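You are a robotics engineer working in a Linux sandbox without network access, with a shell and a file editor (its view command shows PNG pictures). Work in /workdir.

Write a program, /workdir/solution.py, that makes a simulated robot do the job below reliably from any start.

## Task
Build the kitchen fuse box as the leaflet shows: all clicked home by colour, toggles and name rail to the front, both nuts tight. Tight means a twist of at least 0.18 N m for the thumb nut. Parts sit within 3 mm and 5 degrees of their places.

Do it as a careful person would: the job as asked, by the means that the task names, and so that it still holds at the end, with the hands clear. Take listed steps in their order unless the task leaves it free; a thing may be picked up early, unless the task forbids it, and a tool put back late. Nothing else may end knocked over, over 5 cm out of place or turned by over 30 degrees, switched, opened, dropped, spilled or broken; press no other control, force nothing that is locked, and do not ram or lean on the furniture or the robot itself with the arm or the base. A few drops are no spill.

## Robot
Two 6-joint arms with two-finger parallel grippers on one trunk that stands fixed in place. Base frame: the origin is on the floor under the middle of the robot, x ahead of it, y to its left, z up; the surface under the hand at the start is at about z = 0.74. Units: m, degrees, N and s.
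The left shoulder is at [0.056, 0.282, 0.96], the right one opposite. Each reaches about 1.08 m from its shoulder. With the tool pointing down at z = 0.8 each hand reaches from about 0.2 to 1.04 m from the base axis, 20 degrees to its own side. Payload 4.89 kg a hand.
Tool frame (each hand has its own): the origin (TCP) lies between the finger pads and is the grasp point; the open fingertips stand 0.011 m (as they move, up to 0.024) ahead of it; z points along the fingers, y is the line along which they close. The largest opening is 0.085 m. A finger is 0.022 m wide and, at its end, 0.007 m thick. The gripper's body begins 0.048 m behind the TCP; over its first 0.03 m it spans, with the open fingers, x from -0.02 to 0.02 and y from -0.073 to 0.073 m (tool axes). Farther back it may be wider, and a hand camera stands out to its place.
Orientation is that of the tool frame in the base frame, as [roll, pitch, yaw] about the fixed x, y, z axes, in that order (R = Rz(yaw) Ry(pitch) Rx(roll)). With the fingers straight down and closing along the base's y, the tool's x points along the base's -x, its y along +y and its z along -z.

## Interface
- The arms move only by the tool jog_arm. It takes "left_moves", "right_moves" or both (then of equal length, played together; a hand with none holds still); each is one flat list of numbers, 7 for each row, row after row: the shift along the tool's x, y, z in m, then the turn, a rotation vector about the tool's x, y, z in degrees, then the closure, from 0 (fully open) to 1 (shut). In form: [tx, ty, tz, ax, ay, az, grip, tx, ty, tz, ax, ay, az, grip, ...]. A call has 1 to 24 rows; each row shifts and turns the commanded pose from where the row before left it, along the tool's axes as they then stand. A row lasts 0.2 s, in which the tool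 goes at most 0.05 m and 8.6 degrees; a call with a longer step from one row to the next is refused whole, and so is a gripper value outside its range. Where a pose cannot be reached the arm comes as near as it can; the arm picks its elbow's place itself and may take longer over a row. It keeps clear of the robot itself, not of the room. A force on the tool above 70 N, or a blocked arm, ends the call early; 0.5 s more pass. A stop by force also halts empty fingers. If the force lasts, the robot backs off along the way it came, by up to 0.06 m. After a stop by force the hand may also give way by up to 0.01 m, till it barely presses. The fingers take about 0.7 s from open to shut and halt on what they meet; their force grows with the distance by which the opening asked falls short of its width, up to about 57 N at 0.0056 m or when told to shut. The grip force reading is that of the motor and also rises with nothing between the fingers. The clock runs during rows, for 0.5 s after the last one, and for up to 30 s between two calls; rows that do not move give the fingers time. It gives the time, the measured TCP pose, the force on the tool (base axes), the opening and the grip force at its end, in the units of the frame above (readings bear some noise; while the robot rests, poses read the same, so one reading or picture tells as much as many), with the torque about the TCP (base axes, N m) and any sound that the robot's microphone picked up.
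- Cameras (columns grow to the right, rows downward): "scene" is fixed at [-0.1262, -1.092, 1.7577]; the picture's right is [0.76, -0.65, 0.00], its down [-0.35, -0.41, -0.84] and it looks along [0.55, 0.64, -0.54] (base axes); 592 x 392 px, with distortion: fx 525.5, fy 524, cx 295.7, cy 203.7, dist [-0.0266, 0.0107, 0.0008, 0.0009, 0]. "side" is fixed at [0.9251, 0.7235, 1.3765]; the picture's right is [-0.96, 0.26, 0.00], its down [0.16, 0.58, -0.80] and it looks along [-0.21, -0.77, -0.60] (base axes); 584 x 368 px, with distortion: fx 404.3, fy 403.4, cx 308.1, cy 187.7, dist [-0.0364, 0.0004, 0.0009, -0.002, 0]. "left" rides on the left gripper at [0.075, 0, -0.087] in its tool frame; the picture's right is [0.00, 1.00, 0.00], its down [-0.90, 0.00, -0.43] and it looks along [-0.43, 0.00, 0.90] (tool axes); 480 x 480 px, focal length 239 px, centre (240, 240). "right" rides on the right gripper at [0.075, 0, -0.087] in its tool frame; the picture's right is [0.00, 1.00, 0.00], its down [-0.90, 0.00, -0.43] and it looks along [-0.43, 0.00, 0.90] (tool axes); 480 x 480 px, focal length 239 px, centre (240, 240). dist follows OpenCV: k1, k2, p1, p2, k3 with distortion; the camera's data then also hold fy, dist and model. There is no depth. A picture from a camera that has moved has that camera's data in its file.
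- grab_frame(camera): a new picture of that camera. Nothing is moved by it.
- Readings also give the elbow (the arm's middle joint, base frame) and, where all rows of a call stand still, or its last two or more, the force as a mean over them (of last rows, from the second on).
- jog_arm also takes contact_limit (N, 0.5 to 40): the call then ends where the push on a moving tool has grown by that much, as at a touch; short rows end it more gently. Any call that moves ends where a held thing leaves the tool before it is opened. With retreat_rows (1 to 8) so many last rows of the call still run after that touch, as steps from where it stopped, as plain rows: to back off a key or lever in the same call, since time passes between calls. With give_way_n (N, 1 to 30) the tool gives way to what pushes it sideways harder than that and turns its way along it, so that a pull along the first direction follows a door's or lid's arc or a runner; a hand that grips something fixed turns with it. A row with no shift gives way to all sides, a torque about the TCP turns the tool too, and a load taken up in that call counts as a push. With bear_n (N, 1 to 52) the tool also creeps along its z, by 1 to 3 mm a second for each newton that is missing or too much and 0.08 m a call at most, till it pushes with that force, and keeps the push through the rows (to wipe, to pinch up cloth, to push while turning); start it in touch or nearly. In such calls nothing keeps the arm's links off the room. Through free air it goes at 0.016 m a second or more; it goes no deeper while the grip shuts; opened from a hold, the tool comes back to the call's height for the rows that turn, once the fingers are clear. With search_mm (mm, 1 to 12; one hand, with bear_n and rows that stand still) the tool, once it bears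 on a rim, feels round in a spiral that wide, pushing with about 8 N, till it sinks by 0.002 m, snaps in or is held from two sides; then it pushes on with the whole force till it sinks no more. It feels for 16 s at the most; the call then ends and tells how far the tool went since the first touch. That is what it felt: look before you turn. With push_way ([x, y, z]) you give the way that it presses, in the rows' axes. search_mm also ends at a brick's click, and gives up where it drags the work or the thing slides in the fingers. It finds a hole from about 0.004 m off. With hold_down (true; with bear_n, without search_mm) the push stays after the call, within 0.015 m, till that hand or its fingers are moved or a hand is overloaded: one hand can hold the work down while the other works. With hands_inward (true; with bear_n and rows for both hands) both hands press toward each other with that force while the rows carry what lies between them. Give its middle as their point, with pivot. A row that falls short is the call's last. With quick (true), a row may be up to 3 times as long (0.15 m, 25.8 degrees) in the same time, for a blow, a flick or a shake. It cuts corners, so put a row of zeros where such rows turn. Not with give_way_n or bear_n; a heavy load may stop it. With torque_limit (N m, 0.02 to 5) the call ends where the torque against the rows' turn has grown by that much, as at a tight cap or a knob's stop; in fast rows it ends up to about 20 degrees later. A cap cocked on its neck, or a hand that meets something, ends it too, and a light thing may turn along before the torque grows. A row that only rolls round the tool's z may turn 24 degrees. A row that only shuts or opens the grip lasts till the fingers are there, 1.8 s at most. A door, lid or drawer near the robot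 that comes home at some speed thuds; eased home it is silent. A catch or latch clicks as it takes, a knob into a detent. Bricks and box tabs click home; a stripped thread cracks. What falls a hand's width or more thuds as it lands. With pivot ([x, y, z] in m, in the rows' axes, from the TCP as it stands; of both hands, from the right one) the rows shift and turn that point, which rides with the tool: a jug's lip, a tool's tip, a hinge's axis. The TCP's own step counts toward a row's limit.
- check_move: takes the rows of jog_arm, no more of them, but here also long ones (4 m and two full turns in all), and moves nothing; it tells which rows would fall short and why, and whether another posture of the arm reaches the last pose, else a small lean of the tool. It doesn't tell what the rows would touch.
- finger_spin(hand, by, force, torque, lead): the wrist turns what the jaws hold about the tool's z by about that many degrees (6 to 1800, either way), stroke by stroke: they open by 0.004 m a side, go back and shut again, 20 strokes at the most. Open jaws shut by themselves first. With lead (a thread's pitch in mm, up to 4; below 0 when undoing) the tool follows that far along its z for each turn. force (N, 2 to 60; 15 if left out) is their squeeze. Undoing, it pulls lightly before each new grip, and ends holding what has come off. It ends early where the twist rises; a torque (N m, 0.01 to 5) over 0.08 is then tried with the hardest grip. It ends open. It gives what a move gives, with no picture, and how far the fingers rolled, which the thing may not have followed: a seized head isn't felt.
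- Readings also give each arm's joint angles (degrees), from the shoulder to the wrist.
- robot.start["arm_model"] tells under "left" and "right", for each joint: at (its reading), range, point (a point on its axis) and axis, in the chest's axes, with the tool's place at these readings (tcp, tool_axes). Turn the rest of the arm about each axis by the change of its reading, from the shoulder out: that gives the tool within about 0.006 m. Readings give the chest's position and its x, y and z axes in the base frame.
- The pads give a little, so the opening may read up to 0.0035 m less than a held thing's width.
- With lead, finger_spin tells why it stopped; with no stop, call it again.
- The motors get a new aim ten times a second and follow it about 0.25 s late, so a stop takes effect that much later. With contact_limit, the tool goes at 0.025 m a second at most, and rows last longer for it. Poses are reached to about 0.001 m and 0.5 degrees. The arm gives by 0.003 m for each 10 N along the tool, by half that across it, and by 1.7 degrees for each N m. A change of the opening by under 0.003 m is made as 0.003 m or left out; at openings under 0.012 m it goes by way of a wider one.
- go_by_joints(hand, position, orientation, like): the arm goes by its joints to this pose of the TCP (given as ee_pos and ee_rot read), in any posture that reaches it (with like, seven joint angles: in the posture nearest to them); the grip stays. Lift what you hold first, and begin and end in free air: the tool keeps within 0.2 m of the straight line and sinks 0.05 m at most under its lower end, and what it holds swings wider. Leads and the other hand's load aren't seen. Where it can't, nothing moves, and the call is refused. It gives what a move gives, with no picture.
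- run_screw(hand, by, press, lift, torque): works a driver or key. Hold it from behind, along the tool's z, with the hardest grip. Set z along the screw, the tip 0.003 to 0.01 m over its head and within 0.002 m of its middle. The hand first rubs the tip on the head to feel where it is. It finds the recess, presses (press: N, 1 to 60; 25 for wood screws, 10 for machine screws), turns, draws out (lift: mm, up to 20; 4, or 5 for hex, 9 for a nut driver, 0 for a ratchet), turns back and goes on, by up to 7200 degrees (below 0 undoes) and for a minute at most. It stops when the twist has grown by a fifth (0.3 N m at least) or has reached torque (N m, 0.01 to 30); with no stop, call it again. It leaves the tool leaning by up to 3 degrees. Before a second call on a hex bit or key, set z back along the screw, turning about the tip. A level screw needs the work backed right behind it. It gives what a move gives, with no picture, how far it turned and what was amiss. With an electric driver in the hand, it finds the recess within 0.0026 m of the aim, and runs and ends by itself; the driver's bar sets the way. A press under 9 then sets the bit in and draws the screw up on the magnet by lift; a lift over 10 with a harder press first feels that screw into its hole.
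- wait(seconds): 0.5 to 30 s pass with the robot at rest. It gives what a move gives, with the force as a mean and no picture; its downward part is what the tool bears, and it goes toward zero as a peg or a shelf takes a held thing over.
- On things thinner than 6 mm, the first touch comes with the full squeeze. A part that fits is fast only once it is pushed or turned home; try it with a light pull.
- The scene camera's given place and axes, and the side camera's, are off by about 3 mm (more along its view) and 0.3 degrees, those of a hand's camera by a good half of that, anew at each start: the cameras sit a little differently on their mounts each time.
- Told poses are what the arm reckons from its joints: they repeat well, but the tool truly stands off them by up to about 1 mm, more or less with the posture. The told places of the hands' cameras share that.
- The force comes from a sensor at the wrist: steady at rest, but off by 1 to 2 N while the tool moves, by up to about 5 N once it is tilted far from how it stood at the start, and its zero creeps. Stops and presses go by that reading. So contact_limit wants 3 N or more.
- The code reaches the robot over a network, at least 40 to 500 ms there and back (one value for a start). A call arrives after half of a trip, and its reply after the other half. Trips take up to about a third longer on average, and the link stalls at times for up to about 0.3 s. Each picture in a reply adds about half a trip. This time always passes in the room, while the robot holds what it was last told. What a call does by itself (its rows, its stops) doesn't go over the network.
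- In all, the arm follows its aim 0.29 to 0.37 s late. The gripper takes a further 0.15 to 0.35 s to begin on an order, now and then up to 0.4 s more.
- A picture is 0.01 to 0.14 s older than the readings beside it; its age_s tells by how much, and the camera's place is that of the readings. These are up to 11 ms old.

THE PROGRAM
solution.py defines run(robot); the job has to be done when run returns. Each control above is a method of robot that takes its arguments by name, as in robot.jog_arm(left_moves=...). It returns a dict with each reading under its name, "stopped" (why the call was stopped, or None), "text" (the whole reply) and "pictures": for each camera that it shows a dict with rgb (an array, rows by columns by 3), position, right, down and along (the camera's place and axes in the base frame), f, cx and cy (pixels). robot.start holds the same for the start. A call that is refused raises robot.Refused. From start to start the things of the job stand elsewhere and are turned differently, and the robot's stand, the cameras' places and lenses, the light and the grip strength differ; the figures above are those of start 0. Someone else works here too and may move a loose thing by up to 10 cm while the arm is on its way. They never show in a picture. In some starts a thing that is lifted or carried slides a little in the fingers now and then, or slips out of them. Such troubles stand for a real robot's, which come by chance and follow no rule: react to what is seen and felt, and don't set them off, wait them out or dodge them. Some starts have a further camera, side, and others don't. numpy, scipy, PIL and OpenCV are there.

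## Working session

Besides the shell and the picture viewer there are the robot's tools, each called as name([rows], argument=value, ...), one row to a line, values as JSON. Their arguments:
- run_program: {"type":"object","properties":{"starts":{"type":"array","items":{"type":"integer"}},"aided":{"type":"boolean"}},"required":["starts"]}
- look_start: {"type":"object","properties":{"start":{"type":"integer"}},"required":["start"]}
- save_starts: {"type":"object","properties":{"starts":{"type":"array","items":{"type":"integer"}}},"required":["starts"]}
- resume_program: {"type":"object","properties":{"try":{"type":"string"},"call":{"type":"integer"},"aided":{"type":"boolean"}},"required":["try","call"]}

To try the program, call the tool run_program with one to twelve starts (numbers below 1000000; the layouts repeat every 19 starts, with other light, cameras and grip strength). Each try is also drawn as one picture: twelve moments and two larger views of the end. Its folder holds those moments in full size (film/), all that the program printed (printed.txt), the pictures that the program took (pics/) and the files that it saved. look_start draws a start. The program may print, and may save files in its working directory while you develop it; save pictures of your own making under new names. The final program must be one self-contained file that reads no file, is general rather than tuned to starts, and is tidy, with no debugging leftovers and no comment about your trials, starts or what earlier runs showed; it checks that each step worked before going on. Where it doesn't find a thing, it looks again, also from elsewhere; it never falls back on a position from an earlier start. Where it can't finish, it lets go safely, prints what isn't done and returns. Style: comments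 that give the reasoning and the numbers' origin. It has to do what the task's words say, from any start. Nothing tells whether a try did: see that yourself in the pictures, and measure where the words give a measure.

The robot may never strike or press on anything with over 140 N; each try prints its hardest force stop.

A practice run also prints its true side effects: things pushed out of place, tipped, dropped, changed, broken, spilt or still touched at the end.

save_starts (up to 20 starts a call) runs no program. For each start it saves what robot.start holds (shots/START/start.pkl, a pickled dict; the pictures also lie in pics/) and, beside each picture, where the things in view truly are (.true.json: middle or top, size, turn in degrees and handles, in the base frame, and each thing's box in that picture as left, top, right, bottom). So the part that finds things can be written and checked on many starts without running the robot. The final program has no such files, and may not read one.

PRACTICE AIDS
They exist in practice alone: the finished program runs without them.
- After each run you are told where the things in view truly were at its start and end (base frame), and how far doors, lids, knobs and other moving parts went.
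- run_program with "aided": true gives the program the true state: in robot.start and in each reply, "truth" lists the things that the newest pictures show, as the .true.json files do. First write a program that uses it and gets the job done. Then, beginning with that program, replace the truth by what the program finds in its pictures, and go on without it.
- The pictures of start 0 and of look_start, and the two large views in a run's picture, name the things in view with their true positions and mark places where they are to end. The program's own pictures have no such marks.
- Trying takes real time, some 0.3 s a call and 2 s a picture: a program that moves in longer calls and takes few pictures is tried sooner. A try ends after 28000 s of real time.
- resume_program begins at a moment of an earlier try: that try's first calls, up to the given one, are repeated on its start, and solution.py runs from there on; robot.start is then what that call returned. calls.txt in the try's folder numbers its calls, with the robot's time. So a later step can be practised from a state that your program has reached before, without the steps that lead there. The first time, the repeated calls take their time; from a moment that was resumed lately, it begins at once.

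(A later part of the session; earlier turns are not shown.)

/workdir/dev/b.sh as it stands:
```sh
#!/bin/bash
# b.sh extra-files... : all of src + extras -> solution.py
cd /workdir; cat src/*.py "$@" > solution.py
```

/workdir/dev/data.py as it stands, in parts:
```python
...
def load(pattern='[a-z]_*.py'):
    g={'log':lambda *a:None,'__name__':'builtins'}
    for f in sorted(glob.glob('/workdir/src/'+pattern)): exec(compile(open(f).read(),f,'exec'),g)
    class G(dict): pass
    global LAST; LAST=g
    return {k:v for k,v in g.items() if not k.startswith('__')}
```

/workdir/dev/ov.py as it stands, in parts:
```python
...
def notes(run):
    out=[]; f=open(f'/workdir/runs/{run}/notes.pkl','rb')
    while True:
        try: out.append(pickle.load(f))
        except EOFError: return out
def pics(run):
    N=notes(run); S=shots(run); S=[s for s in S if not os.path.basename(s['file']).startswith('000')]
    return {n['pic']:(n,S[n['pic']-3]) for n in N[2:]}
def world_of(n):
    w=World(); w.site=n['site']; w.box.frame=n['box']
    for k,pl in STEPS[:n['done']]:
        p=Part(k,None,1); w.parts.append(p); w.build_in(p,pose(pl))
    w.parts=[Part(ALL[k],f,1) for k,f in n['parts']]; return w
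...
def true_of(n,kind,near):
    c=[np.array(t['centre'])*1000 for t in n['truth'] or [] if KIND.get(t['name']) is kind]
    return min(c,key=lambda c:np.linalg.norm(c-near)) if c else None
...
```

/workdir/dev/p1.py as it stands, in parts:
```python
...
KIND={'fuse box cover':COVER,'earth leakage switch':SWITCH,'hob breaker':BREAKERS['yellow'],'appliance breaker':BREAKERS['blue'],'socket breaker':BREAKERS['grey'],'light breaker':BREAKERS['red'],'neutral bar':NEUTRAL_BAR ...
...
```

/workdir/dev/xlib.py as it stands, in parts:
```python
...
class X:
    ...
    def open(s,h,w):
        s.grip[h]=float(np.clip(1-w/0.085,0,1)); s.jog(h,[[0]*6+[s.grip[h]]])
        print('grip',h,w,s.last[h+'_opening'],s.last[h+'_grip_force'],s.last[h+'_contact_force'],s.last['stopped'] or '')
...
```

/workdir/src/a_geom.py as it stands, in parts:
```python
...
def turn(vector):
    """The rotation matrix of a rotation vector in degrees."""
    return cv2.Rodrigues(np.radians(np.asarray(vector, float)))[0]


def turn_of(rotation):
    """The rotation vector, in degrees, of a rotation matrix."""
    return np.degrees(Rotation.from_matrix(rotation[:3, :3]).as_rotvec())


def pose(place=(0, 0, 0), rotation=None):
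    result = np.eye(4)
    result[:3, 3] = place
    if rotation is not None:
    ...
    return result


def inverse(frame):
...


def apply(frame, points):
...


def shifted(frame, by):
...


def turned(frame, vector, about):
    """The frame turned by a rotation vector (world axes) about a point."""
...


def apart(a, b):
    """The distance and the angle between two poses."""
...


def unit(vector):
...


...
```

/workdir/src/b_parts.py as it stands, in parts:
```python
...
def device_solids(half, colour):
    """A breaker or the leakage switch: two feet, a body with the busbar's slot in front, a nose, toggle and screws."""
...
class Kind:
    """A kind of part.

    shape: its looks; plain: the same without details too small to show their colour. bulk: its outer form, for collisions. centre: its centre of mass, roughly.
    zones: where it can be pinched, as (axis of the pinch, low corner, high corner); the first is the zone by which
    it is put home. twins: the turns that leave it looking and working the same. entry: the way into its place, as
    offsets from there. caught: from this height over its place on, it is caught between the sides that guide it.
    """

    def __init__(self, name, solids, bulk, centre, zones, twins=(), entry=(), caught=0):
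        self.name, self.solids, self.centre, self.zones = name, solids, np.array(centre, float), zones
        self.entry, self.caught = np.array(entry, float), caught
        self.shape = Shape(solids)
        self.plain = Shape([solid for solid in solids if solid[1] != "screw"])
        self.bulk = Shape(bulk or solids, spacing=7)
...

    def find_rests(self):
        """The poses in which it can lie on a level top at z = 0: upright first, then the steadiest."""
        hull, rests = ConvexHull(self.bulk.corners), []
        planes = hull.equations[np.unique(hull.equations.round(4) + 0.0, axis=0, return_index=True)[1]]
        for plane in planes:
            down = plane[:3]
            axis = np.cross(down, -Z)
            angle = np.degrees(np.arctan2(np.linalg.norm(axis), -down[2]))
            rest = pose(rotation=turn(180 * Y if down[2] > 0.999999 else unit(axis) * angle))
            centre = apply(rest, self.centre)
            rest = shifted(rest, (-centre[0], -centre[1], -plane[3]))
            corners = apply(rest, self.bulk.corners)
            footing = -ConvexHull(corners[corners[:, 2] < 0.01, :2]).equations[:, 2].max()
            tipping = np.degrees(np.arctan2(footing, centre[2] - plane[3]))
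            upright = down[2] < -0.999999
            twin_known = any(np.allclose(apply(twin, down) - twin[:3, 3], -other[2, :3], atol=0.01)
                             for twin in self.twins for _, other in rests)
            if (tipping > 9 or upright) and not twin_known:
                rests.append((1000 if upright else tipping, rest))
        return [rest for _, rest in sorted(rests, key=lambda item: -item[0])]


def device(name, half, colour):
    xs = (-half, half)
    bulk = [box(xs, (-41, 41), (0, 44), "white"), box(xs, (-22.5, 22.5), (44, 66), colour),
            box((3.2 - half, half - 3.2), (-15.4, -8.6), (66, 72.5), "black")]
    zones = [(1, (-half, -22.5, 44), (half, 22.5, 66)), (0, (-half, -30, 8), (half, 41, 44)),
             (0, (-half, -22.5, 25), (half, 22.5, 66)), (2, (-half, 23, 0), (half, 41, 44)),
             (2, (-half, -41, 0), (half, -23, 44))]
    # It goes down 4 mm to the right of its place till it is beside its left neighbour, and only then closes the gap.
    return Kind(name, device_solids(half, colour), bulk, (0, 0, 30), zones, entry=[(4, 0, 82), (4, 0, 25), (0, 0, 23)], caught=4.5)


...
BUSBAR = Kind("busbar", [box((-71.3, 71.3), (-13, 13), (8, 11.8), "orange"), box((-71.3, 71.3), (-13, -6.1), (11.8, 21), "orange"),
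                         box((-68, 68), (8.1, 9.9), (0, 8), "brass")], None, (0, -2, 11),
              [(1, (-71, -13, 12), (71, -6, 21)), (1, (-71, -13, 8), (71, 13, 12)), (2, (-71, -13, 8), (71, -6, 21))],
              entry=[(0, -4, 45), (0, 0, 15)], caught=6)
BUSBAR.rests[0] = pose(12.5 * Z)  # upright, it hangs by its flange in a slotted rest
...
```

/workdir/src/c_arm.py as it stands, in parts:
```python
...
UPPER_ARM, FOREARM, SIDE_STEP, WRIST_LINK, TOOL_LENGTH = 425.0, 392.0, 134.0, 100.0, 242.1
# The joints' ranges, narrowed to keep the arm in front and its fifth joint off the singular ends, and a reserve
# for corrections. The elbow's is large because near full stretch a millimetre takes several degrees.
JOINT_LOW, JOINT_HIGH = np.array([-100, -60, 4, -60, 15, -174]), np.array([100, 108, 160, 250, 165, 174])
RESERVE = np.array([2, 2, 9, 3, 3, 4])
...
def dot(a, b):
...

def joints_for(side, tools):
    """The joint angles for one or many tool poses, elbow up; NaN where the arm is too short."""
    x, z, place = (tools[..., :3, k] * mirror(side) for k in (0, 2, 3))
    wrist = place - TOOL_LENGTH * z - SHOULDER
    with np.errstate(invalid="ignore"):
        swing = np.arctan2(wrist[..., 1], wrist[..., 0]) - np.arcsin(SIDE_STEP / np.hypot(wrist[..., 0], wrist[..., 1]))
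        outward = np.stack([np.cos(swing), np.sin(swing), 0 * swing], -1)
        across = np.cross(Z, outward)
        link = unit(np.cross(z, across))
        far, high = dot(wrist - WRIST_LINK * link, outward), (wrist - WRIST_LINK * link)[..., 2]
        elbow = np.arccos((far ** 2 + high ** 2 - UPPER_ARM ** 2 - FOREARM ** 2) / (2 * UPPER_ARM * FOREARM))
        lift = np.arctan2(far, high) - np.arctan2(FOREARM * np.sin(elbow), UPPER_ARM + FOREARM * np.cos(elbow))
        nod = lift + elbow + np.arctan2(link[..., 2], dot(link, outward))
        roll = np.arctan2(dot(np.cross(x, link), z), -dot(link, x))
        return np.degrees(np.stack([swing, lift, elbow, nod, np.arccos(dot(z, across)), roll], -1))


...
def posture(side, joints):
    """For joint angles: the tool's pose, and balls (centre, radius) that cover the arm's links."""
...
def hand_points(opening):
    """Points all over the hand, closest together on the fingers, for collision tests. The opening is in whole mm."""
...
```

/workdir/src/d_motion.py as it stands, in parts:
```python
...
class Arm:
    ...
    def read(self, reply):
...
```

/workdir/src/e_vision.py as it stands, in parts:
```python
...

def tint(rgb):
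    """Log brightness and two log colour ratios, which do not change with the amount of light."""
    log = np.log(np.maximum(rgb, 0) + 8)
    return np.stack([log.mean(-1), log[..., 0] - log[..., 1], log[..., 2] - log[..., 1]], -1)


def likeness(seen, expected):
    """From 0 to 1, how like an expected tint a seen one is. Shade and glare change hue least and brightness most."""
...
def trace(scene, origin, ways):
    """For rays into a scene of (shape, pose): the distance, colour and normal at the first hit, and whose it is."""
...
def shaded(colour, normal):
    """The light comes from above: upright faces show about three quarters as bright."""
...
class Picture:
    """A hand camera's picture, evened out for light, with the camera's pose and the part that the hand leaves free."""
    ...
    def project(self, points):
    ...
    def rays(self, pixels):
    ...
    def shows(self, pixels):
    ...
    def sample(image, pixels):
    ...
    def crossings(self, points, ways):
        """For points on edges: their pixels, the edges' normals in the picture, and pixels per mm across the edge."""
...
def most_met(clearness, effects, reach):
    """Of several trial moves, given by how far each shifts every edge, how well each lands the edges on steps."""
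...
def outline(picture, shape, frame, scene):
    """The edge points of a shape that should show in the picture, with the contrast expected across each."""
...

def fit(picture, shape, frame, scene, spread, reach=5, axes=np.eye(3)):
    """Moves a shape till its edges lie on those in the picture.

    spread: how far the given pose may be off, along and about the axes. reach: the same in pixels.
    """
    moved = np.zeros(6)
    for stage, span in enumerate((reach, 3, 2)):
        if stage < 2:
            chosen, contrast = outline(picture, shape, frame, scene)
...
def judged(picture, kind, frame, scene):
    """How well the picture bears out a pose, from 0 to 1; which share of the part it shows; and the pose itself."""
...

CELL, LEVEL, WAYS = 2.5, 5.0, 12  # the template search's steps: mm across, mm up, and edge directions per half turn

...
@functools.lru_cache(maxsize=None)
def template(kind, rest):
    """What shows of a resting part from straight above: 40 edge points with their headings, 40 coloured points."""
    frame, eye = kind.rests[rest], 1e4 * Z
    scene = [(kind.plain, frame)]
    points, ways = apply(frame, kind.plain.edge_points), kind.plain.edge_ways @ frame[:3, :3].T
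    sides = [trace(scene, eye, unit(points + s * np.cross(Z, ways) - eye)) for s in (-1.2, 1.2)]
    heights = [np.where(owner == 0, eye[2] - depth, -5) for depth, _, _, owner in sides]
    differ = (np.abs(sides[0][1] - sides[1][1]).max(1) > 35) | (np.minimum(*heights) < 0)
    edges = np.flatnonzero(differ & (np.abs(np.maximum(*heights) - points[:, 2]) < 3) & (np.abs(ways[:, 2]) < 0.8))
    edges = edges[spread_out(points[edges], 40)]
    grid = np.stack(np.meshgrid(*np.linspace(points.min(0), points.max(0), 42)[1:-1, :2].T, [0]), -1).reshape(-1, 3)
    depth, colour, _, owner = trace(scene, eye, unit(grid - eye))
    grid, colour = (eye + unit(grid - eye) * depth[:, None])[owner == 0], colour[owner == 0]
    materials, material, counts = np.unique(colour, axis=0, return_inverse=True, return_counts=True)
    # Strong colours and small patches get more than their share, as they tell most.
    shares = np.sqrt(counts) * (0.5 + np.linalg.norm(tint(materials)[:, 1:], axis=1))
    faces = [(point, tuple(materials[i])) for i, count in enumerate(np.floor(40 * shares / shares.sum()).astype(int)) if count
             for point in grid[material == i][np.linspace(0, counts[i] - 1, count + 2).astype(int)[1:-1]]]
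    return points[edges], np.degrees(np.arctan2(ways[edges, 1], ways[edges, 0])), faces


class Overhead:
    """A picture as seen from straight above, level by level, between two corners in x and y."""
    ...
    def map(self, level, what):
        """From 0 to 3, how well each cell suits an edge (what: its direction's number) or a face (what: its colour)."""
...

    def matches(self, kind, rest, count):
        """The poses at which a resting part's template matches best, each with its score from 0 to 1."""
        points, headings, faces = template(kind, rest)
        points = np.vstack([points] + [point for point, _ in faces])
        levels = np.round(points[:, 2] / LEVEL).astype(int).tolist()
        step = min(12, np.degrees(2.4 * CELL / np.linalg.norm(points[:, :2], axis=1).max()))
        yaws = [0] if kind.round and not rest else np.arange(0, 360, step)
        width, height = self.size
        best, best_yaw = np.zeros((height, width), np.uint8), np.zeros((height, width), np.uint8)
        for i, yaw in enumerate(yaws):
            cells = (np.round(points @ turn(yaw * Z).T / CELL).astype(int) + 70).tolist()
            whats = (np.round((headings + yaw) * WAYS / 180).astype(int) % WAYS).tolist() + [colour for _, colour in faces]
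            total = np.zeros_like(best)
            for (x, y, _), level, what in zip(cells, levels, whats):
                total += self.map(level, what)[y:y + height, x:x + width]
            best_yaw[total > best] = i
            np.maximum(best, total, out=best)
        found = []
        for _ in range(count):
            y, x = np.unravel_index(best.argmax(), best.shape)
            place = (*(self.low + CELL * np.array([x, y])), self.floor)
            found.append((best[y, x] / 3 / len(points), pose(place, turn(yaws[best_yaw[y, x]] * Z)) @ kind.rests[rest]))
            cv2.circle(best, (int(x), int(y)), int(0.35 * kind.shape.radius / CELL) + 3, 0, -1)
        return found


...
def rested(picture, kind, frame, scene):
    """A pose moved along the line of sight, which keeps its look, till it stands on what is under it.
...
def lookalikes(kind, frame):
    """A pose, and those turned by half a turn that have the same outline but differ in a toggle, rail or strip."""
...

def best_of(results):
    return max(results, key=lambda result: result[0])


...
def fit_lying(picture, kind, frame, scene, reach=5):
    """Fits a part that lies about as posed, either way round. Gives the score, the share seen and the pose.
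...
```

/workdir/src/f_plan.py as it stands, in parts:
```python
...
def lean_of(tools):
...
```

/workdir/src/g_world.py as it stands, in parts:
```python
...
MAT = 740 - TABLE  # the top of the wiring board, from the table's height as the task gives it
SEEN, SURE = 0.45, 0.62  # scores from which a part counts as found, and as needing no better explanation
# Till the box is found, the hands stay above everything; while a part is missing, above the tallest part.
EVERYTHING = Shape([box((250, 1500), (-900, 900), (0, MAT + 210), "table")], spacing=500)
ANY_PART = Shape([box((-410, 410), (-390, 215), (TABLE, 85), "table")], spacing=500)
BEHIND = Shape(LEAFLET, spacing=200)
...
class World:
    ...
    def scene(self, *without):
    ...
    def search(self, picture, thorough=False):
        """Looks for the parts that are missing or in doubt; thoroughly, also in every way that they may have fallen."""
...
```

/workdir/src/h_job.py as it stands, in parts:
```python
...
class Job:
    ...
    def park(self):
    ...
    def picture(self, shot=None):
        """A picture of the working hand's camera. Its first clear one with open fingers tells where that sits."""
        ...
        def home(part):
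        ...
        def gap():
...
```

```bash
cd /workdir; cat > dev/e5.py <<'E'


def log(*a): pass
def note(*a): pass
def run(robot):
    import pickle
    job = Job(robot); rng = np.random.default_rng(int(1e6 * robot.start["left_ee_pos"][0]))
    job.arm = job.arms[1]; job.park()
    arm = job.arms[0]; out = []
    j0 = joints_for("left", arm.tool)
    cands = [np.array([51, 47, 101, 163, 149, -108.]), np.array([51, 51, 101, 167, 149, -108.]), np.array([48, 39, 99, 151, 142, -110.])]
    while len(cands) < 220:
        j = rng.uniform((-30, 0, 10, -20, 17, -170), (80, 100, 150, 230, 163, 170))
        t, balls = posture("left", j)
        if lean_of(t) < 82 and 745 < t[2, 3] < 950 and 400 < t[0, 3] < 1100 and abs(t[1, 3]) < 500 and t[0, 3] - TOOL_LENGTH * t[0, 2] > 250 and (j[4] > 125 or rng.random() < .15): cands.append(j)
    for j in cands:
        path = [posture("left", j0 + (j - j0) * s)[0] for s in np.arange(1, 13) / 12]
        steps = [inverse(a) @ b for a, b in zip([arm.tool] + path, path)]
        rows = np.array([[*s[:3, 3] / 1000, *turn_of(s), 0] for s in steps])
        try: r = robot.check_move(left_moves=rows.ravel().tolist()); txt = r["text"]
        except robot.Refused as e: txt = "REFUSED " + str(e)
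        out.append((j0, j, txt))
    pickle.dump(out, open("cm.pkl", "wb"))
    print(out[0][2][:600])
E
dev/b.sh dev/e5.py
```

```text
(no output)
```

run_program(starts=[0], aided=true)

```text
start 0: the program ran to its end; ended at 48 s after 221 calls; force stops 0; side effects: none; picture: runs/010_start0/film.png
truly, at the start (base frame, m): fuse box cover middle [0.845, 0.277, 0.787], turned -90.0 degrees; earth leakage switch middle [0.646, -0.197, 0.769], turned -78.0 degrees; hob breaker middle [0.835, -0.33, 0.787], turned -90.0 degrees; appliance breaker middle [0.705, -0.27, 0.787], turned -90.0 degrees; appliance breaker middle [0.835, -0.19, 0.787], turned -90.0 degrees; socket breaker middle [0.705, -0.375, 0.787], turned -90.0 degrees; socket breaker middle [0.835, -0.26, 0.787], turned -90.0 degrees; light breaker middle [0.705, -0.322, 0.787], turned -90.0 degrees; neutral bar middle [0.918, -0.034, 0.758], turned -159.0 degrees; earth bar middle [0.895, 0.025, 0.758], turned 158.0 degrees; comb busbar middle [0.676, 0.315, 0.774], turned -90.0 degrees; thumb nut middle [0.655, 0.19, 0.758], turned -90.0 degrees; thumb nut middle [0.716, 0.209, 0.758], turned 97.0 degrees; fuse box base middle [0.755, 0.0, 0.8], turned -90.0 degrees; wiring board middle [0.785, 0.0, 0.756], turned -90.0 degrees
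truly, at the end (base frame, m): fuse box cover middle [0.845, 0.277, 0.787], turned -90.0 degrees; earth leakage switch middle [0.646, -0.197, 0.769], turned -78.0 degrees; hob breaker middle [0.835, -0.33, 0.787], turned -90.0 degrees; appliance breaker middle [0.705, -0.27, 0.787], turned -90.0 degrees; appliance breaker middle [0.835, -0.19, 0.787], turned -90.0 degrees; socket breaker middle [0.705, -0.375, 0.787], turned -90.0 degrees; socket breaker middle [0.835, -0.26, 0.787], turned -90.0 degrees; light breaker middle [0.705, -0.322, 0.787], turned -90.0 degrees; neutral bar middle [0.918, -0.034, 0.758], turned -159.0 degrees; earth bar middle [0.895, 0.025, 0.758], turned 158.0 degrees; comb busbar middle [0.676, 0.315, 0.774], turned -90.0 degrees; thumb nut middle [0.655, 0.19, 0.758], turned -90.0 degrees; thumb nut middle [0.716, 0.209, 0.758], turned 97.0 degrees; fuse box base middle [0.755, 0.0, 0.8], turned -90.0 degrees; wiring board middle [0.785, 0.0, 0.756], turned -90.0 degrees
left hand would fall short: row 12 (row 12: the arm would meet the robot's body; short by 0.016 m and 5.0 degrees; no clear posture reaches the last pose from here; it does with the tool turned by [7.0, 4.0, 13.0] degrees about the base axes)
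```

```bash
cd /workdir/dev; export OMP_NUM_THREADS=1 OPENBLAS_NUM_THREADS=1; cat > q3.py <<'E'
from ov import *
import re,collections
out=pickle.load(open('/workdir/runs/010_start0/cm.pkl','rb'))
print(collections.Counter(re.sub(r'[-\d.]+','#',t)[:90] for _,_,t in out).most_common(8))
H=hand_points(85); rows=[]
for j0,j,t in out:
    m=re.search(r'fall short: rows? (\d+)',t); k=int(m[1]) if m else 12
    for kk,bad in ([(k,1),(k-1,0)] if m else [(12,0)]):
        jj=j0+(j-j0)*kk/12; T,b=posture('left',jj); p=apply(T,H)
        d=np.linalg.norm(p[:,None]-b[None,:,:3],axis=2)-b[:,3]
        fore=d[:,10:26].min(); w1=d[:,26:34].min(); up=d[:,:10].min()
        rows.append((bad,fore,w1,up,b[26:,0].min(),*jj,*T[:3,3]))
R=np.array(rows); np.set_printoptions(precision=0,suppress=True,linewidth=170)
B=R[R[:,0]==1]; G=R[R[:,0]==0]
print(len(B)); print(B[np.argsort(np.minimum(B[:,1],B[:,2]))][:,1:]); print('good'); print(G[np.argsort(np.minimum(G[:,1],G[:,2]))][:14,1:])
E
python q3.py
```

```text
[('every row is in reach', 192), ("left hand would fall short: row # (row #: the arm would meet the robot's body; short by # ", 12), ("left hand would fall short: row #, # (row #: the arm would meet the robot's body; short by", 11), ('left hand would fall short: row # (row #: the arm would meet the other arm; short by # m a', 3), ("left hand would fall short: row #, #, # (row #: the arm would meet the robot's body; short", 2)]
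28
[[  15.   10.  255.  510.    2.   62.  105.  221.  154.   68.  669.  481.  799.]
 [  15.   10.  304.  395.   43.   70.   80.  193.  162.   36.  650.   -8.  781.]
 [  16.   11.  252.  329.   29.   22.  122.   92.  155.   61.  425.  313.  895.]
 [  14.   12.  308.  809.    7.   99.   15.  170.  160.  -85.  967.  406.  768.]
 [  18.   13.  266.  303.   12.   33.  139.  147.  153. -109.  402.  431.  787.]
 [  18.   13.  360.  512.   41.   71.   53.  162.  154.   38.  771.  -88.  856.]
 [  19.   13.  365.  375.   30.   38.  113.  153.  152. -116.  582.  214.  842.]
 [  18.   15.  379.  578.   20.   51.   83.  117.  156.  -92.  730.  263.  836.]
 [  20.   15.  314.  589.   21.   48.   80.   67.  152.   39.  623.  286.  860.]
 [  18.   16.  372.  786.   10.   75.   38.  104.  155.   87.  916.  359.  799.]
 [  21.   17.  387.  379.   35.   40.  106.  129.  150.   47.  556.  166.  813.]
 [  22.   17.  346.  561.   11.   35.   96.   70.  150. -141.  551.  404.  903.]
 [  21.   17.  338.  422.    6.   25.  123.  133.  150. -131.  518.  451.  867.]
 [  22.   17.  293.  389.   11.   32.  126.  197.  150.   50.  589.  395.  927.]
 [  18.   23.  260.  719.   26.   78.   21.   30.  154.  -78.  762.  172.  851.]
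 [  20.   18.  287.  277.   31.   26.  130.  189.  154.   86.  520.  237.  947.]
 [  22.   18.  360.  807.    6.   78.   35.  109.  161.   24.  938.  420.  817.]
 [  20.   19.  362.  706.   12.   67.   61.  122.  161.  -75.  853.  355.  794.]
 [  23.   20.  364.  275.   51.   47.  101.  163.  149. -108.  525.  -37.  823.]
 [  23.   20.  358.  272.   51.   51.  101.  167.  149. -108.  522.  -34.  787.]
 [  24.   20.  354.  470.   28.   54.   95.  172.  148. -134.  702.  161.  800.]
 [  25.   20.  373.  475.   44.   62.   57.  153.  151. -149.  736. -132.  925.]
 [  21.   21.  301.  352.   17.   34.  128.  171.  161.  111.  536.  376.  873.]
 [  22.   21.  380.  241.   65.   66.   56.  133.  157.  110.  497. -301.  851.]
 [  22.   21.  376.  510.   39.   63.   62.  109.  156.  -83.  712.    4.  802.]
 [  26.   23.  378.  565.   14.   48.   93.  153.  147.   49.  746.  325.  835.]
 [  29.   23.  362.  243.   66.   65.   44.   90.  151.   93.  464. -288.  870.]
 [  50.   30.  366.  221.   64.   66.   71.  173.  138.   15.  463. -308.  771.]]
good
[[ -24.  -33.  310.  420.   31.   60.   98.  176.  162.  -33.  651.  174.  765.]
 [ -23.  -33.  336.  220.   54.   34.  111.  122.  162.  -21.  450.   51.  887.]
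 [ -17.  -26.  302.  605.    4.   54.   92.  187.  159.  -42.  762.  458.  890.]
 [ -17.  -22.  322.  503.   45.   86.   36.  184.  156.  -32.  757. -142.  831.]
 [ -14.  -20.  351.  552.   31.   54.   71.  138.  153.  -19.  778.   90.  903.]
 [ -12.  -18.  239.  174.   40.   31.  141.  165.  162.  -45.  401.  255.  847.]
 [ -10.  -17.  347.  324.   61.   74.   29.  112.  158.  -49.  581. -325.  922.]
 [ -12.  -16.  352.  651.    8.   54.   79.  127.  153.  -15.  781.  396.  815.]
 [ -11.  -15.  353.  849.    3.   90.   13.  132.  153.  -13. 1012.  452.  832.]
 [  -5.   -8.  355.  663.   24.   62.   52.  117.  147.  -20.  855.  140.  880.]
 [  -0.   -2.  337.  710.   17.   76.   51.  182.  151.   -8.  926.  240.  841.]
 [   6.   -1.  366.  358.   32.   36.  113.  125.  144.  -59.  500.  214.  797.]
 [   7.    3.  310.  298.   60.   60.   57.   58.  140.  -46.  423. -108.  831.]
 [   7.    5.  206.  239.   25.   32.  142.  213.  162.  145.  458.  340.  937.]]
```

```bash
cd /workdir/dev; export OMP_NUM_THREADS=1 OPENBLAS_NUM_THREADS=1; cat > q1.py <<'E'
from ov import *
run='009_start51'; P=pics(run); ims=[]
n,s=P[6]; w=world_of(n); pic=Picture(s,n['mount'],n['opening'])
corners=apply(w.site,[(-450,-430,0),(450,300,0)]); o=Overhead(pic,corners.min(0),corners.max(0),MAT); sc=w.scene()
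for m,f in o.matches(BUSBAR,0,3):
    a=apply(inverse(w.site)@f,BUSBAR.shape.middle); f2=rested(pic,BUSBAR,f,sc)[0]; r=fit_lying(pic,BUSBAR,f2,sc)
    print('%.2f'%m,a,f[:2,0],apply(inverse(w.site)@f2,BUSBAR.shape.middle),r[:2],apply(inverse(w.site)@r[2],BUSBAR.shape.middle))
t=true_of(n,BUSBAR,np.zeros(3)); print(apply(inverse(w.site),t))
f=shifted(w.site,t-apply(w.site,BUSBAR.shape.middle)); print(judged(pic,BUSBAR,f,sc)[:2], fit_lying(pic,BUSBAR,f,sc)[:2], apply(inverse(w.site)@rested(pic,BUSBAR,f,sc)[0],BUSBAR.shape.middle))
E
python q1.py; cat dimfit.py | head -50
```

```text
0.95 [-316.8  -70.6   23. ] [-0.1  1. ] [-316.7  -70.6   23.2] (np.float64(0.2820363072455669), 1.0) [-313.5  -72.3   25.5]
0.74 [-284.3  -73.3   23. ] [ 0.1 -1. ] [-284.3  -73.2   23.2] (np.float64(0.4669022254816626), 1.0) [-285.5  -75.6   25.2]
0.70 [-349.3  -68.    23. ] [ 0.1 -1. ] [-349.2  -67.9   23.2] (np.float64(0.10963150657447493), 1.0) [-349.2  -71.6   23.2]
[-317.   -78.8   23.3]
(np.float64(0.21984718596480662), 1.0) (np.float64(0.7284287730149415), 1.0) [-317.1  -78.8   23.2]
from v3 import *
def dimfit(make,P,obs,rounds=3):
    """make(**P)->solids ; obs = list of [pic, frame, scene]"""
    keys=list(P)
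    for r in range(rounds):
        sh=Shape(make(**P),spacing=2); H=np.eye(len(keys))*0.5; g=np.zeros(len(keys)); res=[]
        D=[]
        for k in keys:
            c=np.vstack([c for c,_ in make(**{**P,k:P[k]+0.1})]); D.append((c[sh.ends[:,0]]*(1-sh.shares)+c[sh.ends[:,1]]*sh.shares-sh.edge_points)/0.1)
        D=np.array(D)
        for o in obs:
            pic,f,scene=o; f=o[1]=fit(pic,sh,f,scene,(3,3,1.0,0.5,0.5,3),3); ch,con=outline(pic,sh,f,scene)
            if len(ch)<30: continue
            pts=apply(f,sh.edge_points[ch]); px,n,gain=pic.crossings(pts,sh.edge_ways[ch]@f[:3,:3].T); pl,cl=pic.steps(px,n,con,2)
            tr=np.tanh(cl)/(1+(pl/1.0)**2)**2; b=tr.argmax(1); e=pl[np.arange(len(b)),b]; w=tr.max(1)*np.clip(np.linalg.norm(con,axis=1)/0.6,0.3,1)*min(1,60/len(ch))/0.16
            J=np.c_[np.einsum('kni,ni->nk',D[:,ch]@f[:3,:3].T,gain),gain,np.radians(np.cross(pts-apply(f,sh.middle),gain))]
            A=J.T*w@J; A[-6:,-6:]+=np.diag(np.power([3,3,0.6,0.4,0.4,3],-2.)); bb=J.T@(w*e); K=A[:-6,-6:]@np.linalg.inv(A[-6:,-6:])
            H+=A[:-6,:-6]-K@A[-6:,:-6]; g+=bb[:-6]-K@bb[-6:]; res+=list(abs(e[tr.max(1)>0.1]))
        d=np.linalg.solve(H,g); P={k:P[k]+v for k,v in zip(keys,d)}
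    print('median',np.median(res).round(2),'n',len(obs),{k:(round(float(P[k]),2),round(float(s),2)) for k,s in zip(keys,np.sqrt(np.diag(np.linalg.inv(H))))}); return P
def pics():
    for s in SURVEYS[:8]:
        S=shots(f'007_start{s}'); M={p['side']:find_mount(p) for p in S[:2]}
        for p in S[3:]: yield s,Picture(p,M[p['side']],85)
    for f in sorted(glob.glob('../runs/004_start2/*.pkl')):
        p=pickle.load(open(f,'rb')); yield 2,Picture(p,find_mount(p),85)
def dev(half,nose,y,ny,nz0,sh,top,tx,t0,t1,tz,s0,s1,fi,fz,sy,sr,sx,colour):
    xs=(-half,half)
    feet=[box((1-half,half-1),ys,(0,fz),'white') for ys in both((fi,y))]
    return feet+[box(xs,(-y,y),(fz,nz0),'white'),box(xs,(-y,s0),(nz0,sh),'white'),box(xs,(s1,-ny),(nz0,sh),'white'),box(xs,(ny,y),(nz0,sh),'white'),
      box((-nose,nose),(-ny,ny),(nz0,top),colour),box((-tx,tx),(t0,t1),(top,tz),'black')]+[cylinder(x,sy,sr,(sh-1,sh+.2),'black',8) for x in((0,) if colour!='white' else (-sx,sx))]
if __name__=='__main__':
    obs={k:[] for k in(BREAKERS['blue'],BREAKERS['red'],SWITCH)}
    for s,pic in pics():
        B=pose((*BOX[s%19],750.8),turn(-90*Z)); T=[(kk,pose((*c[:2],750.8),turn(-90*Z))) for kk,c in truths(s) if 'breaker' in kk.name or kk is SWITCH and s==2]
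        for kind,f in T:
            m=apply(f,kind.shape.middle)
            if kind in obs and np.linalg.norm(m-pic.eye)<270 and pic.shows(pic.project(m[None]))[0]:
                obs[kind].append([pic,f,[(WORKPLACE,B),(BASE.shape,B)]+[(k2.shape,f2) for k2,f2 in T if f2 is not f]])
    for kind,o in obs.items():
        h=17.3 if kind is SWITCH else 8.4; col='white' if kind is SWITCH else kind.name.split()[0]
        dimfit(lambda **P:dev(**P,colour=col),dict(half=h,nose=h-.1,y=41,ny=22.5,nz0=32,sh=44,top=66,tx=h-3.2,t0=-15.4,t1=-8.6,tz=72.5,s0=-34.7,s1=-31.3,fi=17.9,fz=6.7,sy=32,sr=3,sx=9),o)
```

```bash
cd /workdir/dev; export OMP_NUM_THREADS=1 OPENBLAS_NUM_THREADS=1; cat > moved.py <<'E'
# things that moved while not the load
from ov import *
import glob
for run in sys.argv[1:]:
    last={}; held=set(); out=[]
    for n in notes(run):
        for t in n['truth'] or []:
            c=np.array(t['centre'])*1000; nm=t['name']
            if nm=='wiring board': continue
            L=last.setdefault(nm,[])
            cap=2 if nm in('appliance breaker','socket breaker','thumb nut') else 1
            d=[np.linalg.norm(c-x[0]) for x in L]
            if len(L)<cap and (not d or min(d)>30): L.append([c,n['t']]); continue
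            i=int(np.argmin(d)); k=KIND.get(nm)
            if n['load'] and k is not None and k.name==n['load']: held.add(nm)
            if d[i]>(1.5 if k is None else 3) and nm not in held: out.append(f"{nm} {L[i][1]:.0f}-{n['t']:.0f}s {(c-L[i][0]).round(0)}")
            L[i]=[c,n['t']]
    print(run,out)
E
python moved.py $(cd ../runs; ls -d 008* 009*)
```

```text
008_start38 []
008_start40 []
008_start44 []
008_start47 []
009_start51 []
009_start56 ['socket breaker 477-484s [  73. -129. -778.]', 'light breaker 477-484s [  0. -44. -27.]']
009_start57 ['fuse box cover 24-29s [-21.  21.   0.]']
009_start59 []
009_start63 ['earth bar 127-138s [-30.  -7. -10.]']
009_start66 ['earth leakage switch 195-208s [ 3. -7.  0.]']
```

```bash
cd /workdir; cp -r src tmp/src_009; python - <<'E'
import re
p='src/e_vision.py'; s=open(p).read()
a=s.index('def fit(picture'); b=s.index('CELL, LEVEL, WAYS')
s=s[:a]+'''def evidence(picture, shape, frame, chosen, contrast, span, axes):
    """For chosen edge points: the steps near each, how each point shifts as the shape moves, and what it is worth.

    The last result is where each point's step lies if the whole shape has shifted in the picture so as to meet most.
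    """
    points, middle = apply(frame, shape.edge_points[chosen]), apply(frame, shape.middle)
    pixels, normals, gain = picture.crossings(points, shape.edge_ways[chosen] @ frame[:3, :3].T)
    place, clearness = picture.steps(pixels, normals, contrast, span)
    clearness = np.tanh(clearness) * np.clip(np.linalg.norm(contrast, axis=1, keepdims=True) / 0.6, 0.3, 1)
    effect = np.c_[gain @ axes, np.radians(np.cross(points - middle, gain) @ axes)]
    # A point is good to about 0.5 pixels, and all points of one edge share an error of about 0.3.
    _, edge, lengths = np.unique(shape.ends[chosen] @ (1, 10000), return_inverse=True, return_counts=True)
    worth = 1 / (0.5 ** 2 + lengths[edge] * 0.3 ** 2)
    shifts = np.array(list(itertools.product(np.arange(-span, span + 0.1), repeat=2)))
    votes = most_met(clearness * worth[:, None], normals @ shifts.T, span) * (1 - 0.08 * (shifts ** 2).sum(1) / span ** 2)
    return place, clearness, effect, worth, normals @ shifts[votes.argmax()]


def fit(pictures, shape, frame, scene, spread, reach=5, axes=np.eye(3)):
    """Moves a shape till its edges lie on those in the pictures.

    spread: how far the given pose may be off, along and about the axes. reach: the same in pixels.
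    """
    moved = np.zeros(6)
    for stage, span in enumerate((reach, 3, 2)):
        if stage < 2:
            outlines = [(picture, *outline(picture, shape, frame, scene)) for picture in pictures]
        found = [evidence(picture, shape, frame, chosen, contrast, span, axes) for picture, chosen, contrast in outlines if len(chosen) >= 12]
        if not found:
            break
        place, clearness, effect, worth, shift = map(np.concatenate, zip(*found))
        expected, each = shift * (stage == 0), np.arange(len(place))  # the shift keeps parallel edges from being mixed up
        for tolerance in ((2.5, 2, 1.5, 1), (1.5, 1, 0.7), (0.7, 0.5))[stage]:
            trust = clearness / (1 + ((place - expected[:, None]) / tolerance) ** 2) ** 2
            best = trust.argmax(1)
            weights = trust[each, best] * worth
            change = np.linalg.solve(effect.T * weights @ effect + np.diag(np.power(spread, -2.0)),
                                     effect.T @ (weights * place[each, best]) - moved / np.square(spread))
            expected = effect @ change
        moved += change
        frame = shifted(turned(frame, axes @ change[3:], apply(frame, shape.middle)), axes @ change[:3])
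    return frame


def agreement(picture, kind, frame, scene):
    """How well a picture bears out a pose, from 0 to 1, and which share of the part it shows."""
    shape = kind.shape
    corners = picture.project(apply(frame, shape.corners))
    low, high = np.maximum(corners.min(0), -200), np.minimum(corners.max(0), 700)
    chosen, contrast = outline(picture, shape, frame, scene)
    if len(chosen) < 12:
        return 0.0, 0.0
    grid = np.stack(np.meshgrid(*np.linspace(low, high, 34).T), -1).reshape(-1, 2)
    depth, colour, normal, owner = trace([(kind.plain, frame)], picture.eye, picture.rays(grid))
    own = np.flatnonzero(owner == 0)
    seen = own[picture.shows(grid[own]) & (trace(scene, picture.eye, picture.rays(grid[own]))[0] > depth[own] - 1)]
    if len(seen) < 12:
        return 0.0, 0.0
    # Each material has its say, so that a toggle or a brass strip on the wrong side tells.
    alike = likeness(tint(picture.sample(picture.smooth, grid[seen][None])[0]), tint(shaded(colour[seen], normal[seen])))
    _, material, counts = np.unique(colour[seen] @ (1, 1e3, 1e6), return_inverse=True, return_counts=True)
    colours = np.exp(np.average(np.log(0.01 + np.bincount(material, alike) / counts), weights=np.sqrt(counts)))
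    pixels, normals, _ = picture.crossings(apply(frame, shape.edge_points[chosen]), shape.edge_ways[chosen] @ frame[:3, :3].T)
    place, clearness = picture.steps(pixels, normals, contrast, 2)
    edges = np.average((np.minimum(1, 2 * clearness) * np.exp(-0.5 * (place / 0.8) ** 2)).max(1),
                       weights=np.clip(np.linalg.norm(contrast, axis=1) / 0.6, 0.15, 1))
    return edges * np.sqrt(colours), len(seen) / len(own)


Sighting = collections.namedtuple("Sighting", "score share frame")


def judged(pictures, kind, frame, scene):
    """A pose with its agreement in some pictures; each counts by the share of the part that it shows."""
    scores, shares = np.array([agreement(picture, kind, frame, scene) for picture in pictures]).T
    return Sighting(scores @ shares / max(shares.sum(), 1e-9), shares.mean(), frame)


def fitted(pictures, kind, frame, scene, *limits):
    return judged(pictures, kind, fit(pictures, kind.shape, frame, scene, *limits), scene)


'''+s[b:]
a=s.index('def best_of(')
s=s[:a]+'''def best_of(sightings):
    return max(sightings, key=lambda sighting: sighting.score)


def levelled(kind, frame):
    """The nearest pose in which the part could lie on a level top."""
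    ups = [twin[:3, :3].T @ rest[2, :3] for rest in kind.rests for twin in kind.twins]
    up = frame[:3, :3] @ max(ups, key=lambda up: up @ frame[2, :3])
    return turned(frame, np.degrees(np.arccos(min(1, up[2]))) * unit(np.cross(up, Z)), apply(frame, kind.centre))


def fit_lying(pictures, kind, frame, scene, reach=5):
    """Fits a part that lies flat and about as posed, either way round.

    One picture tells little about distance and tilt, so these are taken from what the part lies on.
    """
    spread = (8, 8, 0.3, 0.2, 0.2, 0.01 if kind.round and abs(frame[2, 2]) > 0.9 else 8)
    start = rested(pictures[0], kind, levelled(kind, frame), scene)[0]
    result = best_of(fitted(pictures, kind, other, scene, spread, reach) for other in lookalikes(kind, start))
    if result.score < SURE:  # it may have locked on to the wrong one of two parallel edges
        again = rested(pictures[0], kind, fit(pictures, kind.shape, start, scene, spread, 2 * reach), scene)[0]
        result = best_of([result] + [fitted(pictures, kind, other, scene, spread, reach) for other in lookalikes(kind, again)])
    return result


def fit_leaning(pictures, kind, frame, scene):
    """Fits a part in any pose, which takes pictures from several sides. It is taken to lie flat if that suits them too."""
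    for reach in (9, 5):
        frame = fit(pictures, kind.shape, frame, scene, (8, 8, 8, 8, 8, 8), reach)
    leaning = best_of(fitted(pictures, kind, other, scene, (3, 3, 3, 4, 4, 4), 3) for other in lookalikes(kind, frame))
    flat = fit_lying(pictures, kind, leaning.frame, scene, 3) if leaning.score > 0.35 else leaning
    return flat if flat.score > 0.96 * leaning.score else leaning


def fit_held(picture, kind, frame, scene):
    """Fits a part between the pads, where it can only slide down and swing. It is taken to have stayed put unless
    the picture clearly says otherwise, as one picture tells little about a move along the line of sight.
    """
    axes, stiff = picture.tool[:3, :3], np.array((1, 1, 1, 1, 0.1, 0.01) if kind.round else 1)
    result = fitted([picture], kind, frame, scene, stiff * (0.5, 0.3, 0.5, 0.6, 1.5, 0.4), 4, axes)
    pads = apply(picture.tool, 15 * Z)
    starts = [shifted(turned(frame, swing * axes[:, 1], pads), -drop * Z) for swing in (0, -8, 8, -18, 18) for drop in (0, 5, 11)]
    others = [fitted([picture], kind, start, scene, stiff * (1.2, 0.3, 3, 0.8, 3, 0.4), 8, axes) for start in starts]
    other = best_of(other._replace(score=other.score / (1 + apart(frame, other.frame)[1] / 30)) for other in others)
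    log('   held %.2f other %.2f moved' % (result[0], other[0]), axes.T @ (result[2] - frame)[:3, 3], axes.T @ (other[2] - frame)[:3, 3], axes.T @ turn_of(other[2] @ inverse(frame)))  #D
    return other if other.score > 1.15 * result.score + 0.03 else result
'''
s=s.replace('''def tint(rgb):''','''SEEN, SURE = 0.45, 0.62  # scores from which a part counts as found, and as needing no better explanation


def tint(rgb):''')
s=s.replace('''def template(kind, rest):
    """What shows of a resting part from straight above: 40 edge points with their headings, 40 coloured points."""
    frame, eye = kind.rests[rest], 1e4 * Z''','''def template(kind, stance):
    """What shows of a part from straight above: 40 edge points with their headings, and 40 coloured points."""
    frame, eye = kind.stances[stance], 1e4 * Z''')
s=s.replace('''    def matches(self, kind, rest, count):
        """The poses at which a resting part's template matches best, each with its score from 0 to 1."""
        points, headings, faces = template(kind, rest)''','''    def matches(self, kind, stance, count):
        """The poses at which a part in one stance matches best, each with its score from 0 to 1."""
        points, headings, faces = template(kind, stance)''')
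s=s.replace("yaws = [0] if kind.round and not rest else","yaws = [0] if kind.round and not stance else").replace("turn(yaws[best_yaw[y, x]] * Z)) @ kind.rests[rest]))","turn(yaws[best_yaw[y, x]] * Z)) @ kind.stances[stance]))")
open(p,'w').write(s)

p='src/b_parts.py'; s=open(p).read()
a=s.index('    def find_rests(self):'); b=s.index('def device(name')
s=s[:a]+'''    def standing(self, down):
        """The pose in which one of its directions points down, its centre is over the origin and its foot at z = 0."""
        axis = np.cross(down, -Z)
        frame = pose(rotation=turn(180 * Y if down[2] > 0.999999 else unit(axis) * np.degrees(np.arctan2(np.linalg.norm(axis), -down[2]))))
        return shifted(frame, (*-apply(frame, self.centre)[:2], -apply(frame, self.bulk.corners)[:, 2].min()))

    def among(self, down, frames, angle):
        """Whether, its twins considered, a direction is that near to the one which points down in any of the poses."""
        return any(-frame[2, :3] @ twin[:3, :3] @ down > np.cos(np.radians(angle)) for twin in self.twins for frame in frames)

    def find_rests(self):
        """The poses in which it can lie on a level top: upright first, then the steadiest."""
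        hull, rests = ConvexHull(self.bulk.corners), []
        for down in hull.equations[np.unique(hull.equations.round(4) + 0.0, axis=0, return_index=True)[1], :3]:
            rest, upright = self.standing(down), down[2] < -0.999999
            corners = apply(rest, self.bulk.corners)
            footing = -ConvexHull(corners[corners[:, 2] < 0.01, :2]).equations[:, 2].max()
            tipping = np.degrees(np.arctan2(footing, apply(rest, self.centre)[2]))
            if (tipping > 9 or upright) and not self.among(down, [other for _, other in rests], 1):
                rests.append((1000 if upright else tipping, rest))
        return [rest for _, rest in sorted(rests, key=lambda item: -item[0])]

    @functools.cached_property
    def stances(self):
        """Its rests, then the ways in which it may lean on something: a golden spiral of directions, 14 degrees apart."""
        stances = list(self.rests)
        for i, z in enumerate(np.linspace(-0.995, 0.995, 210)):
            down = turn(137.5 * i * Z) @ (np.sqrt(1 - z * z), 0, z)
            if not self.among(down, stances, 9):
                stances.append(self.standing(down))
        return stances


'''+s[b:]
s=s.replace('''    shape: its looks; plain: the same without details too small to show their colour. bulk: its outer form, for collisions. centre: its centre of mass, roughly.
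    zones: where it can be pinched, as (axis of the pinch, low corner, high corner); the first is the zone by which
    it is put home. twins: the turns that leave it looking and working the same. entry: the way into its place, as
    offsets from there. caught: from this height over its place on, it is caught between the sides that guide it.''','''    shape: its looks. plain: the same without details too small to show their colour. bulk: its outer form, for
    collisions. centre: its centre of mass, roughly. zones: where it can be pinched, as (axis of the pinch, low corner,
    high corner); it is put home by the first. twins: the turns that leave it looking and working the same. entry: the
    way into its place, as offsets from there. caught: from this height over its place on, its sides are guided.''')
s=s.replace('''    # It goes down 4 mm to the right of its place till it is beside its left neighbour, and only then closes the gap.
    return Kind(name, device_solids(half, colour), bulk, (0, 0, 30), zones, entry=[(4, 0, 82), (4, 0, 25), (0, 0, 23)], caught=4.5)''','''    # It comes from the front, over the rail's end stops and 4 mm off its left neighbour, and only then closes that gap.
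    return Kind(name, device_solids(half, colour), bulk, (0, 0, 30), zones, entry=[(4, -98, 25), (4, 0, 25), (0, 0, 23)], caught=4.5)''')
s=s.replace("entry=[(0, -4, 45), (0, 0, 15)], caught=6)","entry=[(0, -14, 30), (0, 0, 15)], caught=6)")
open(p,'w').write(s)

p='src/c_arm.py'; s=open(p).read()
s=s.replace('''# The joints' ranges, narrowed to keep the arm in front and its fifth joint off the singular ends, and a reserve
# for corrections. The elbow's is large because near full stretch a millimetre takes several degrees.
JOINT_LOW, JOINT_HIGH = np.array([-100, -60, 4, -60, 15, -174]), np.array([100, 108, 160, 250, 165, 174])''','''# The joints' ranges, narrowed to keep the arm off the other one (first joint) and the hand off the forearm (fifth),
# and a reserve for corrections. The elbow's is large because near full stretch a millimetre takes several degrees.
JOINT_LOW, JOINT_HIGH = np.array([-100, -60, 4, -60, 15, -174]), np.array([62, 108, 160, 250, 143, 174])''')
s=s.replace('''    """The joint angles for one or many tool poses, elbow up; NaN where the arm is too short."""''','''    """The joint angles for one or many tool poses, elbow up. Where the arm is too short, they are those at full stretch."""''')
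s=s.replace('''    with np.errstate(invalid="ignore"):
        swing = np.arctan2(wrist[..., 1], wrist[..., 0]) - np.arcsin(SIDE_STEP / np.hypot(wrist[..., 0], wrist[..., 1]))
        outward = np.stack([np.cos(swing), np.sin(swing), 0 * swing], -1)
        across = np.cross(Z, outward)
        link = unit(np.cross(z, across))
        far, high = dot(wrist - WRIST_LINK * link, outward), (wrist - WRIST_LINK * link)[..., 2]
        elbow = np.arccos((far ** 2 + high ** 2 - UPPER_ARM ** 2 - FOREARM ** 2) / (2 * UPPER_ARM * FOREARM))
        lift = np.arctan2(far, high) - np.arctan2(FOREARM * np.sin(elbow), UPPER_ARM + FOREARM * np.cos(elbow))
        nod = lift + elbow + np.arctan2(link[..., 2], dot(link, outward))
        roll = np.arctan2(dot(np.cross(x, link), z), -dot(link, x))
        return np.degrees(np.stack([swing, lift, elbow, nod, np.arccos(dot(z, across)), roll], -1))''','''    swing = np.arctan2(wrist[..., 1], wrist[..., 0]) - np.arcsin(SIDE_STEP / np.maximum(np.hypot(wrist[..., 0], wrist[..., 1]), SIDE_STEP))
    outward = np.stack([np.cos(swing), np.sin(swing), 0 * swing], -1)
    across = np.cross(Z, outward)
    link = unit(np.cross(z, across))
    far, high = dot(wrist - WRIST_LINK * link, outward), (wrist - WRIST_LINK * link)[..., 2]
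    elbow = np.arccos(np.clip((far ** 2 + high ** 2 - UPPER_ARM ** 2 - FOREARM ** 2) / (2 * UPPER_ARM * FOREARM), -1, 1))
    lift = np.arctan2(far, high) - np.arctan2(FOREARM * np.sin(elbow), UPPER_ARM + FOREARM * np.cos(elbow))
    nod = lift + elbow + np.arctan2(link[..., 2], dot(link, outward))
    roll = np.arctan2(dot(np.cross(x, link), z), -dot(link, x))
    return np.degrees(np.stack([swing, lift, elbow, nod, np.arccos(np.clip(dot(z, across), -1, 1)), roll], -1))''')
s+='''
    def tops(self, grid, margin):
        """For a grid of x and y: the height of the highest solid there, each solid grown by a margin."""
        tops = np.full(grid.shape[:2], -1e3)
        for planes, low, high in zip(self.planes, self.low, self.high):
            within = ((grid >= low[:2] - margin) & (grid <= high[:2] + margin)).all(-1)
            lack, upward = margin - grid[within] @ planes[:, :2].T - planes[:, 3], planes[:, 2] > 0.01
            top = np.minimum((lack[:, upward] / planes[upward, 2]).min(1), high[2] + margin)
            tops[within] = np.where((np.outer(top, planes[:, 2]) <= lack + 0.01).all(1), np.maximum(tops[within], top), tops[within])
        return tops
'''
open(p,'w').write(s)
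E
grep -n "BUSBAR.rests" -r src; sed -n 1,60p dev/e4.py | grep -n -i -A14 "nut" | head -40; cat dev/v2.py | head -20
```

```text
src/b_parts.py:140:BUSBAR.rests[0] = pose(12.5 * Z)  # upright, it hangs by its flange in a slotted rest
40:    goto(x,h,s+[0,0,0.12]); goto(x,h,d+[0,0,0.035]); goto(x,h,d+[0,0,0.018]); truth(h,'thumb nut','nut_a')
41-    goto(x,h,d,step=0.001,contact_limit=4); show(x,h,'touch',d)
42:    x.jog(h,[[0]*6+[1]]*2,bear_n=8,search_mm=3); show(x,h,'search',d); truth(h,'thumb nut','nut_b')
43-    for i in range(2):
44:        x.last=robot.finger_spin(hand=h,by=720,force=20,torque=0.25,lead=1.0); show(x,h,'spin',d); truth(h,'thumb nut',f'nut_c{i}')
from data import *
import time,sys
globals().update(load('[a-e]_*.py')); np.set_printoptions(precision=1,suppress=True,linewidth=170)
KIND={'fuse box cover':COVER,'earth leakage switch':SWITCH,'hob breaker':BREAKERS['yellow'],'appliance breaker':BREAKERS['blue'],'socket breaker':BREAKERS['grey'],'light breaker':BREAKERS['red'],'neutral bar':NEUTRAL_BAR,'earth bar':EARTH_BAR,'comb busbar':BUSBAR,'thumb nut':NUT,'fuse box base':BASE}
def truths(s):
    T=[(KIND[t['name']],np.array(t['centre'])*1000) for t in truth_of(s%19) if t['name'] in KIND and t['name']!='fuse box base']
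    return T+[(BASE,np.array([*BOX[s%19],800.]))]
def draw(pic,items):
    im=np.clip(255*(pic.rgb/255.).clip(0,2)**0.7,0,255).astype(np.uint8); im=cv2.resize(im,None,fx=2,fy=2,interpolation=cv2.INTER_CUBIC)
    for kind,frame,scene,txt in items:
        ch,_=outline(pic,kind.shape,frame,scene)
        for u in pic.project(apply(frame,kind.shape.edge_points[ch])): cv2.circle(im,tuple(np.round(u*2+0.5).astype(int).tolist()),0,(255,0,255),-1)
        cv2.putText(im,txt,tuple(np.round(pic.project(apply(frame,kind.shape.middle)[None])[0]*2).astype(int).tolist()),0,0.5,(255,255,0),1)
    return im
if __name__=='__main__':
  rows=[]
  for s in map(int,sys.argv[1].split(',')):
    S=shots(f'007_start{s}'); M={p['side']:find_mount(p) for p in S[:2]}; T=truths(s); B=pose((*BOX[s%19],750.8),turn(-90*Z))
    for k in map(int,sys.argv[2].split(',')):
        p=S[k]; t=time.time(); pic=Picture(p,M[p['side']],85); c=apply(B,[(-410,-250,0),(410,215,0)]); o=Overhead(pic,c.min(0),c.max(0),750.8); items=[]; tm=0
```

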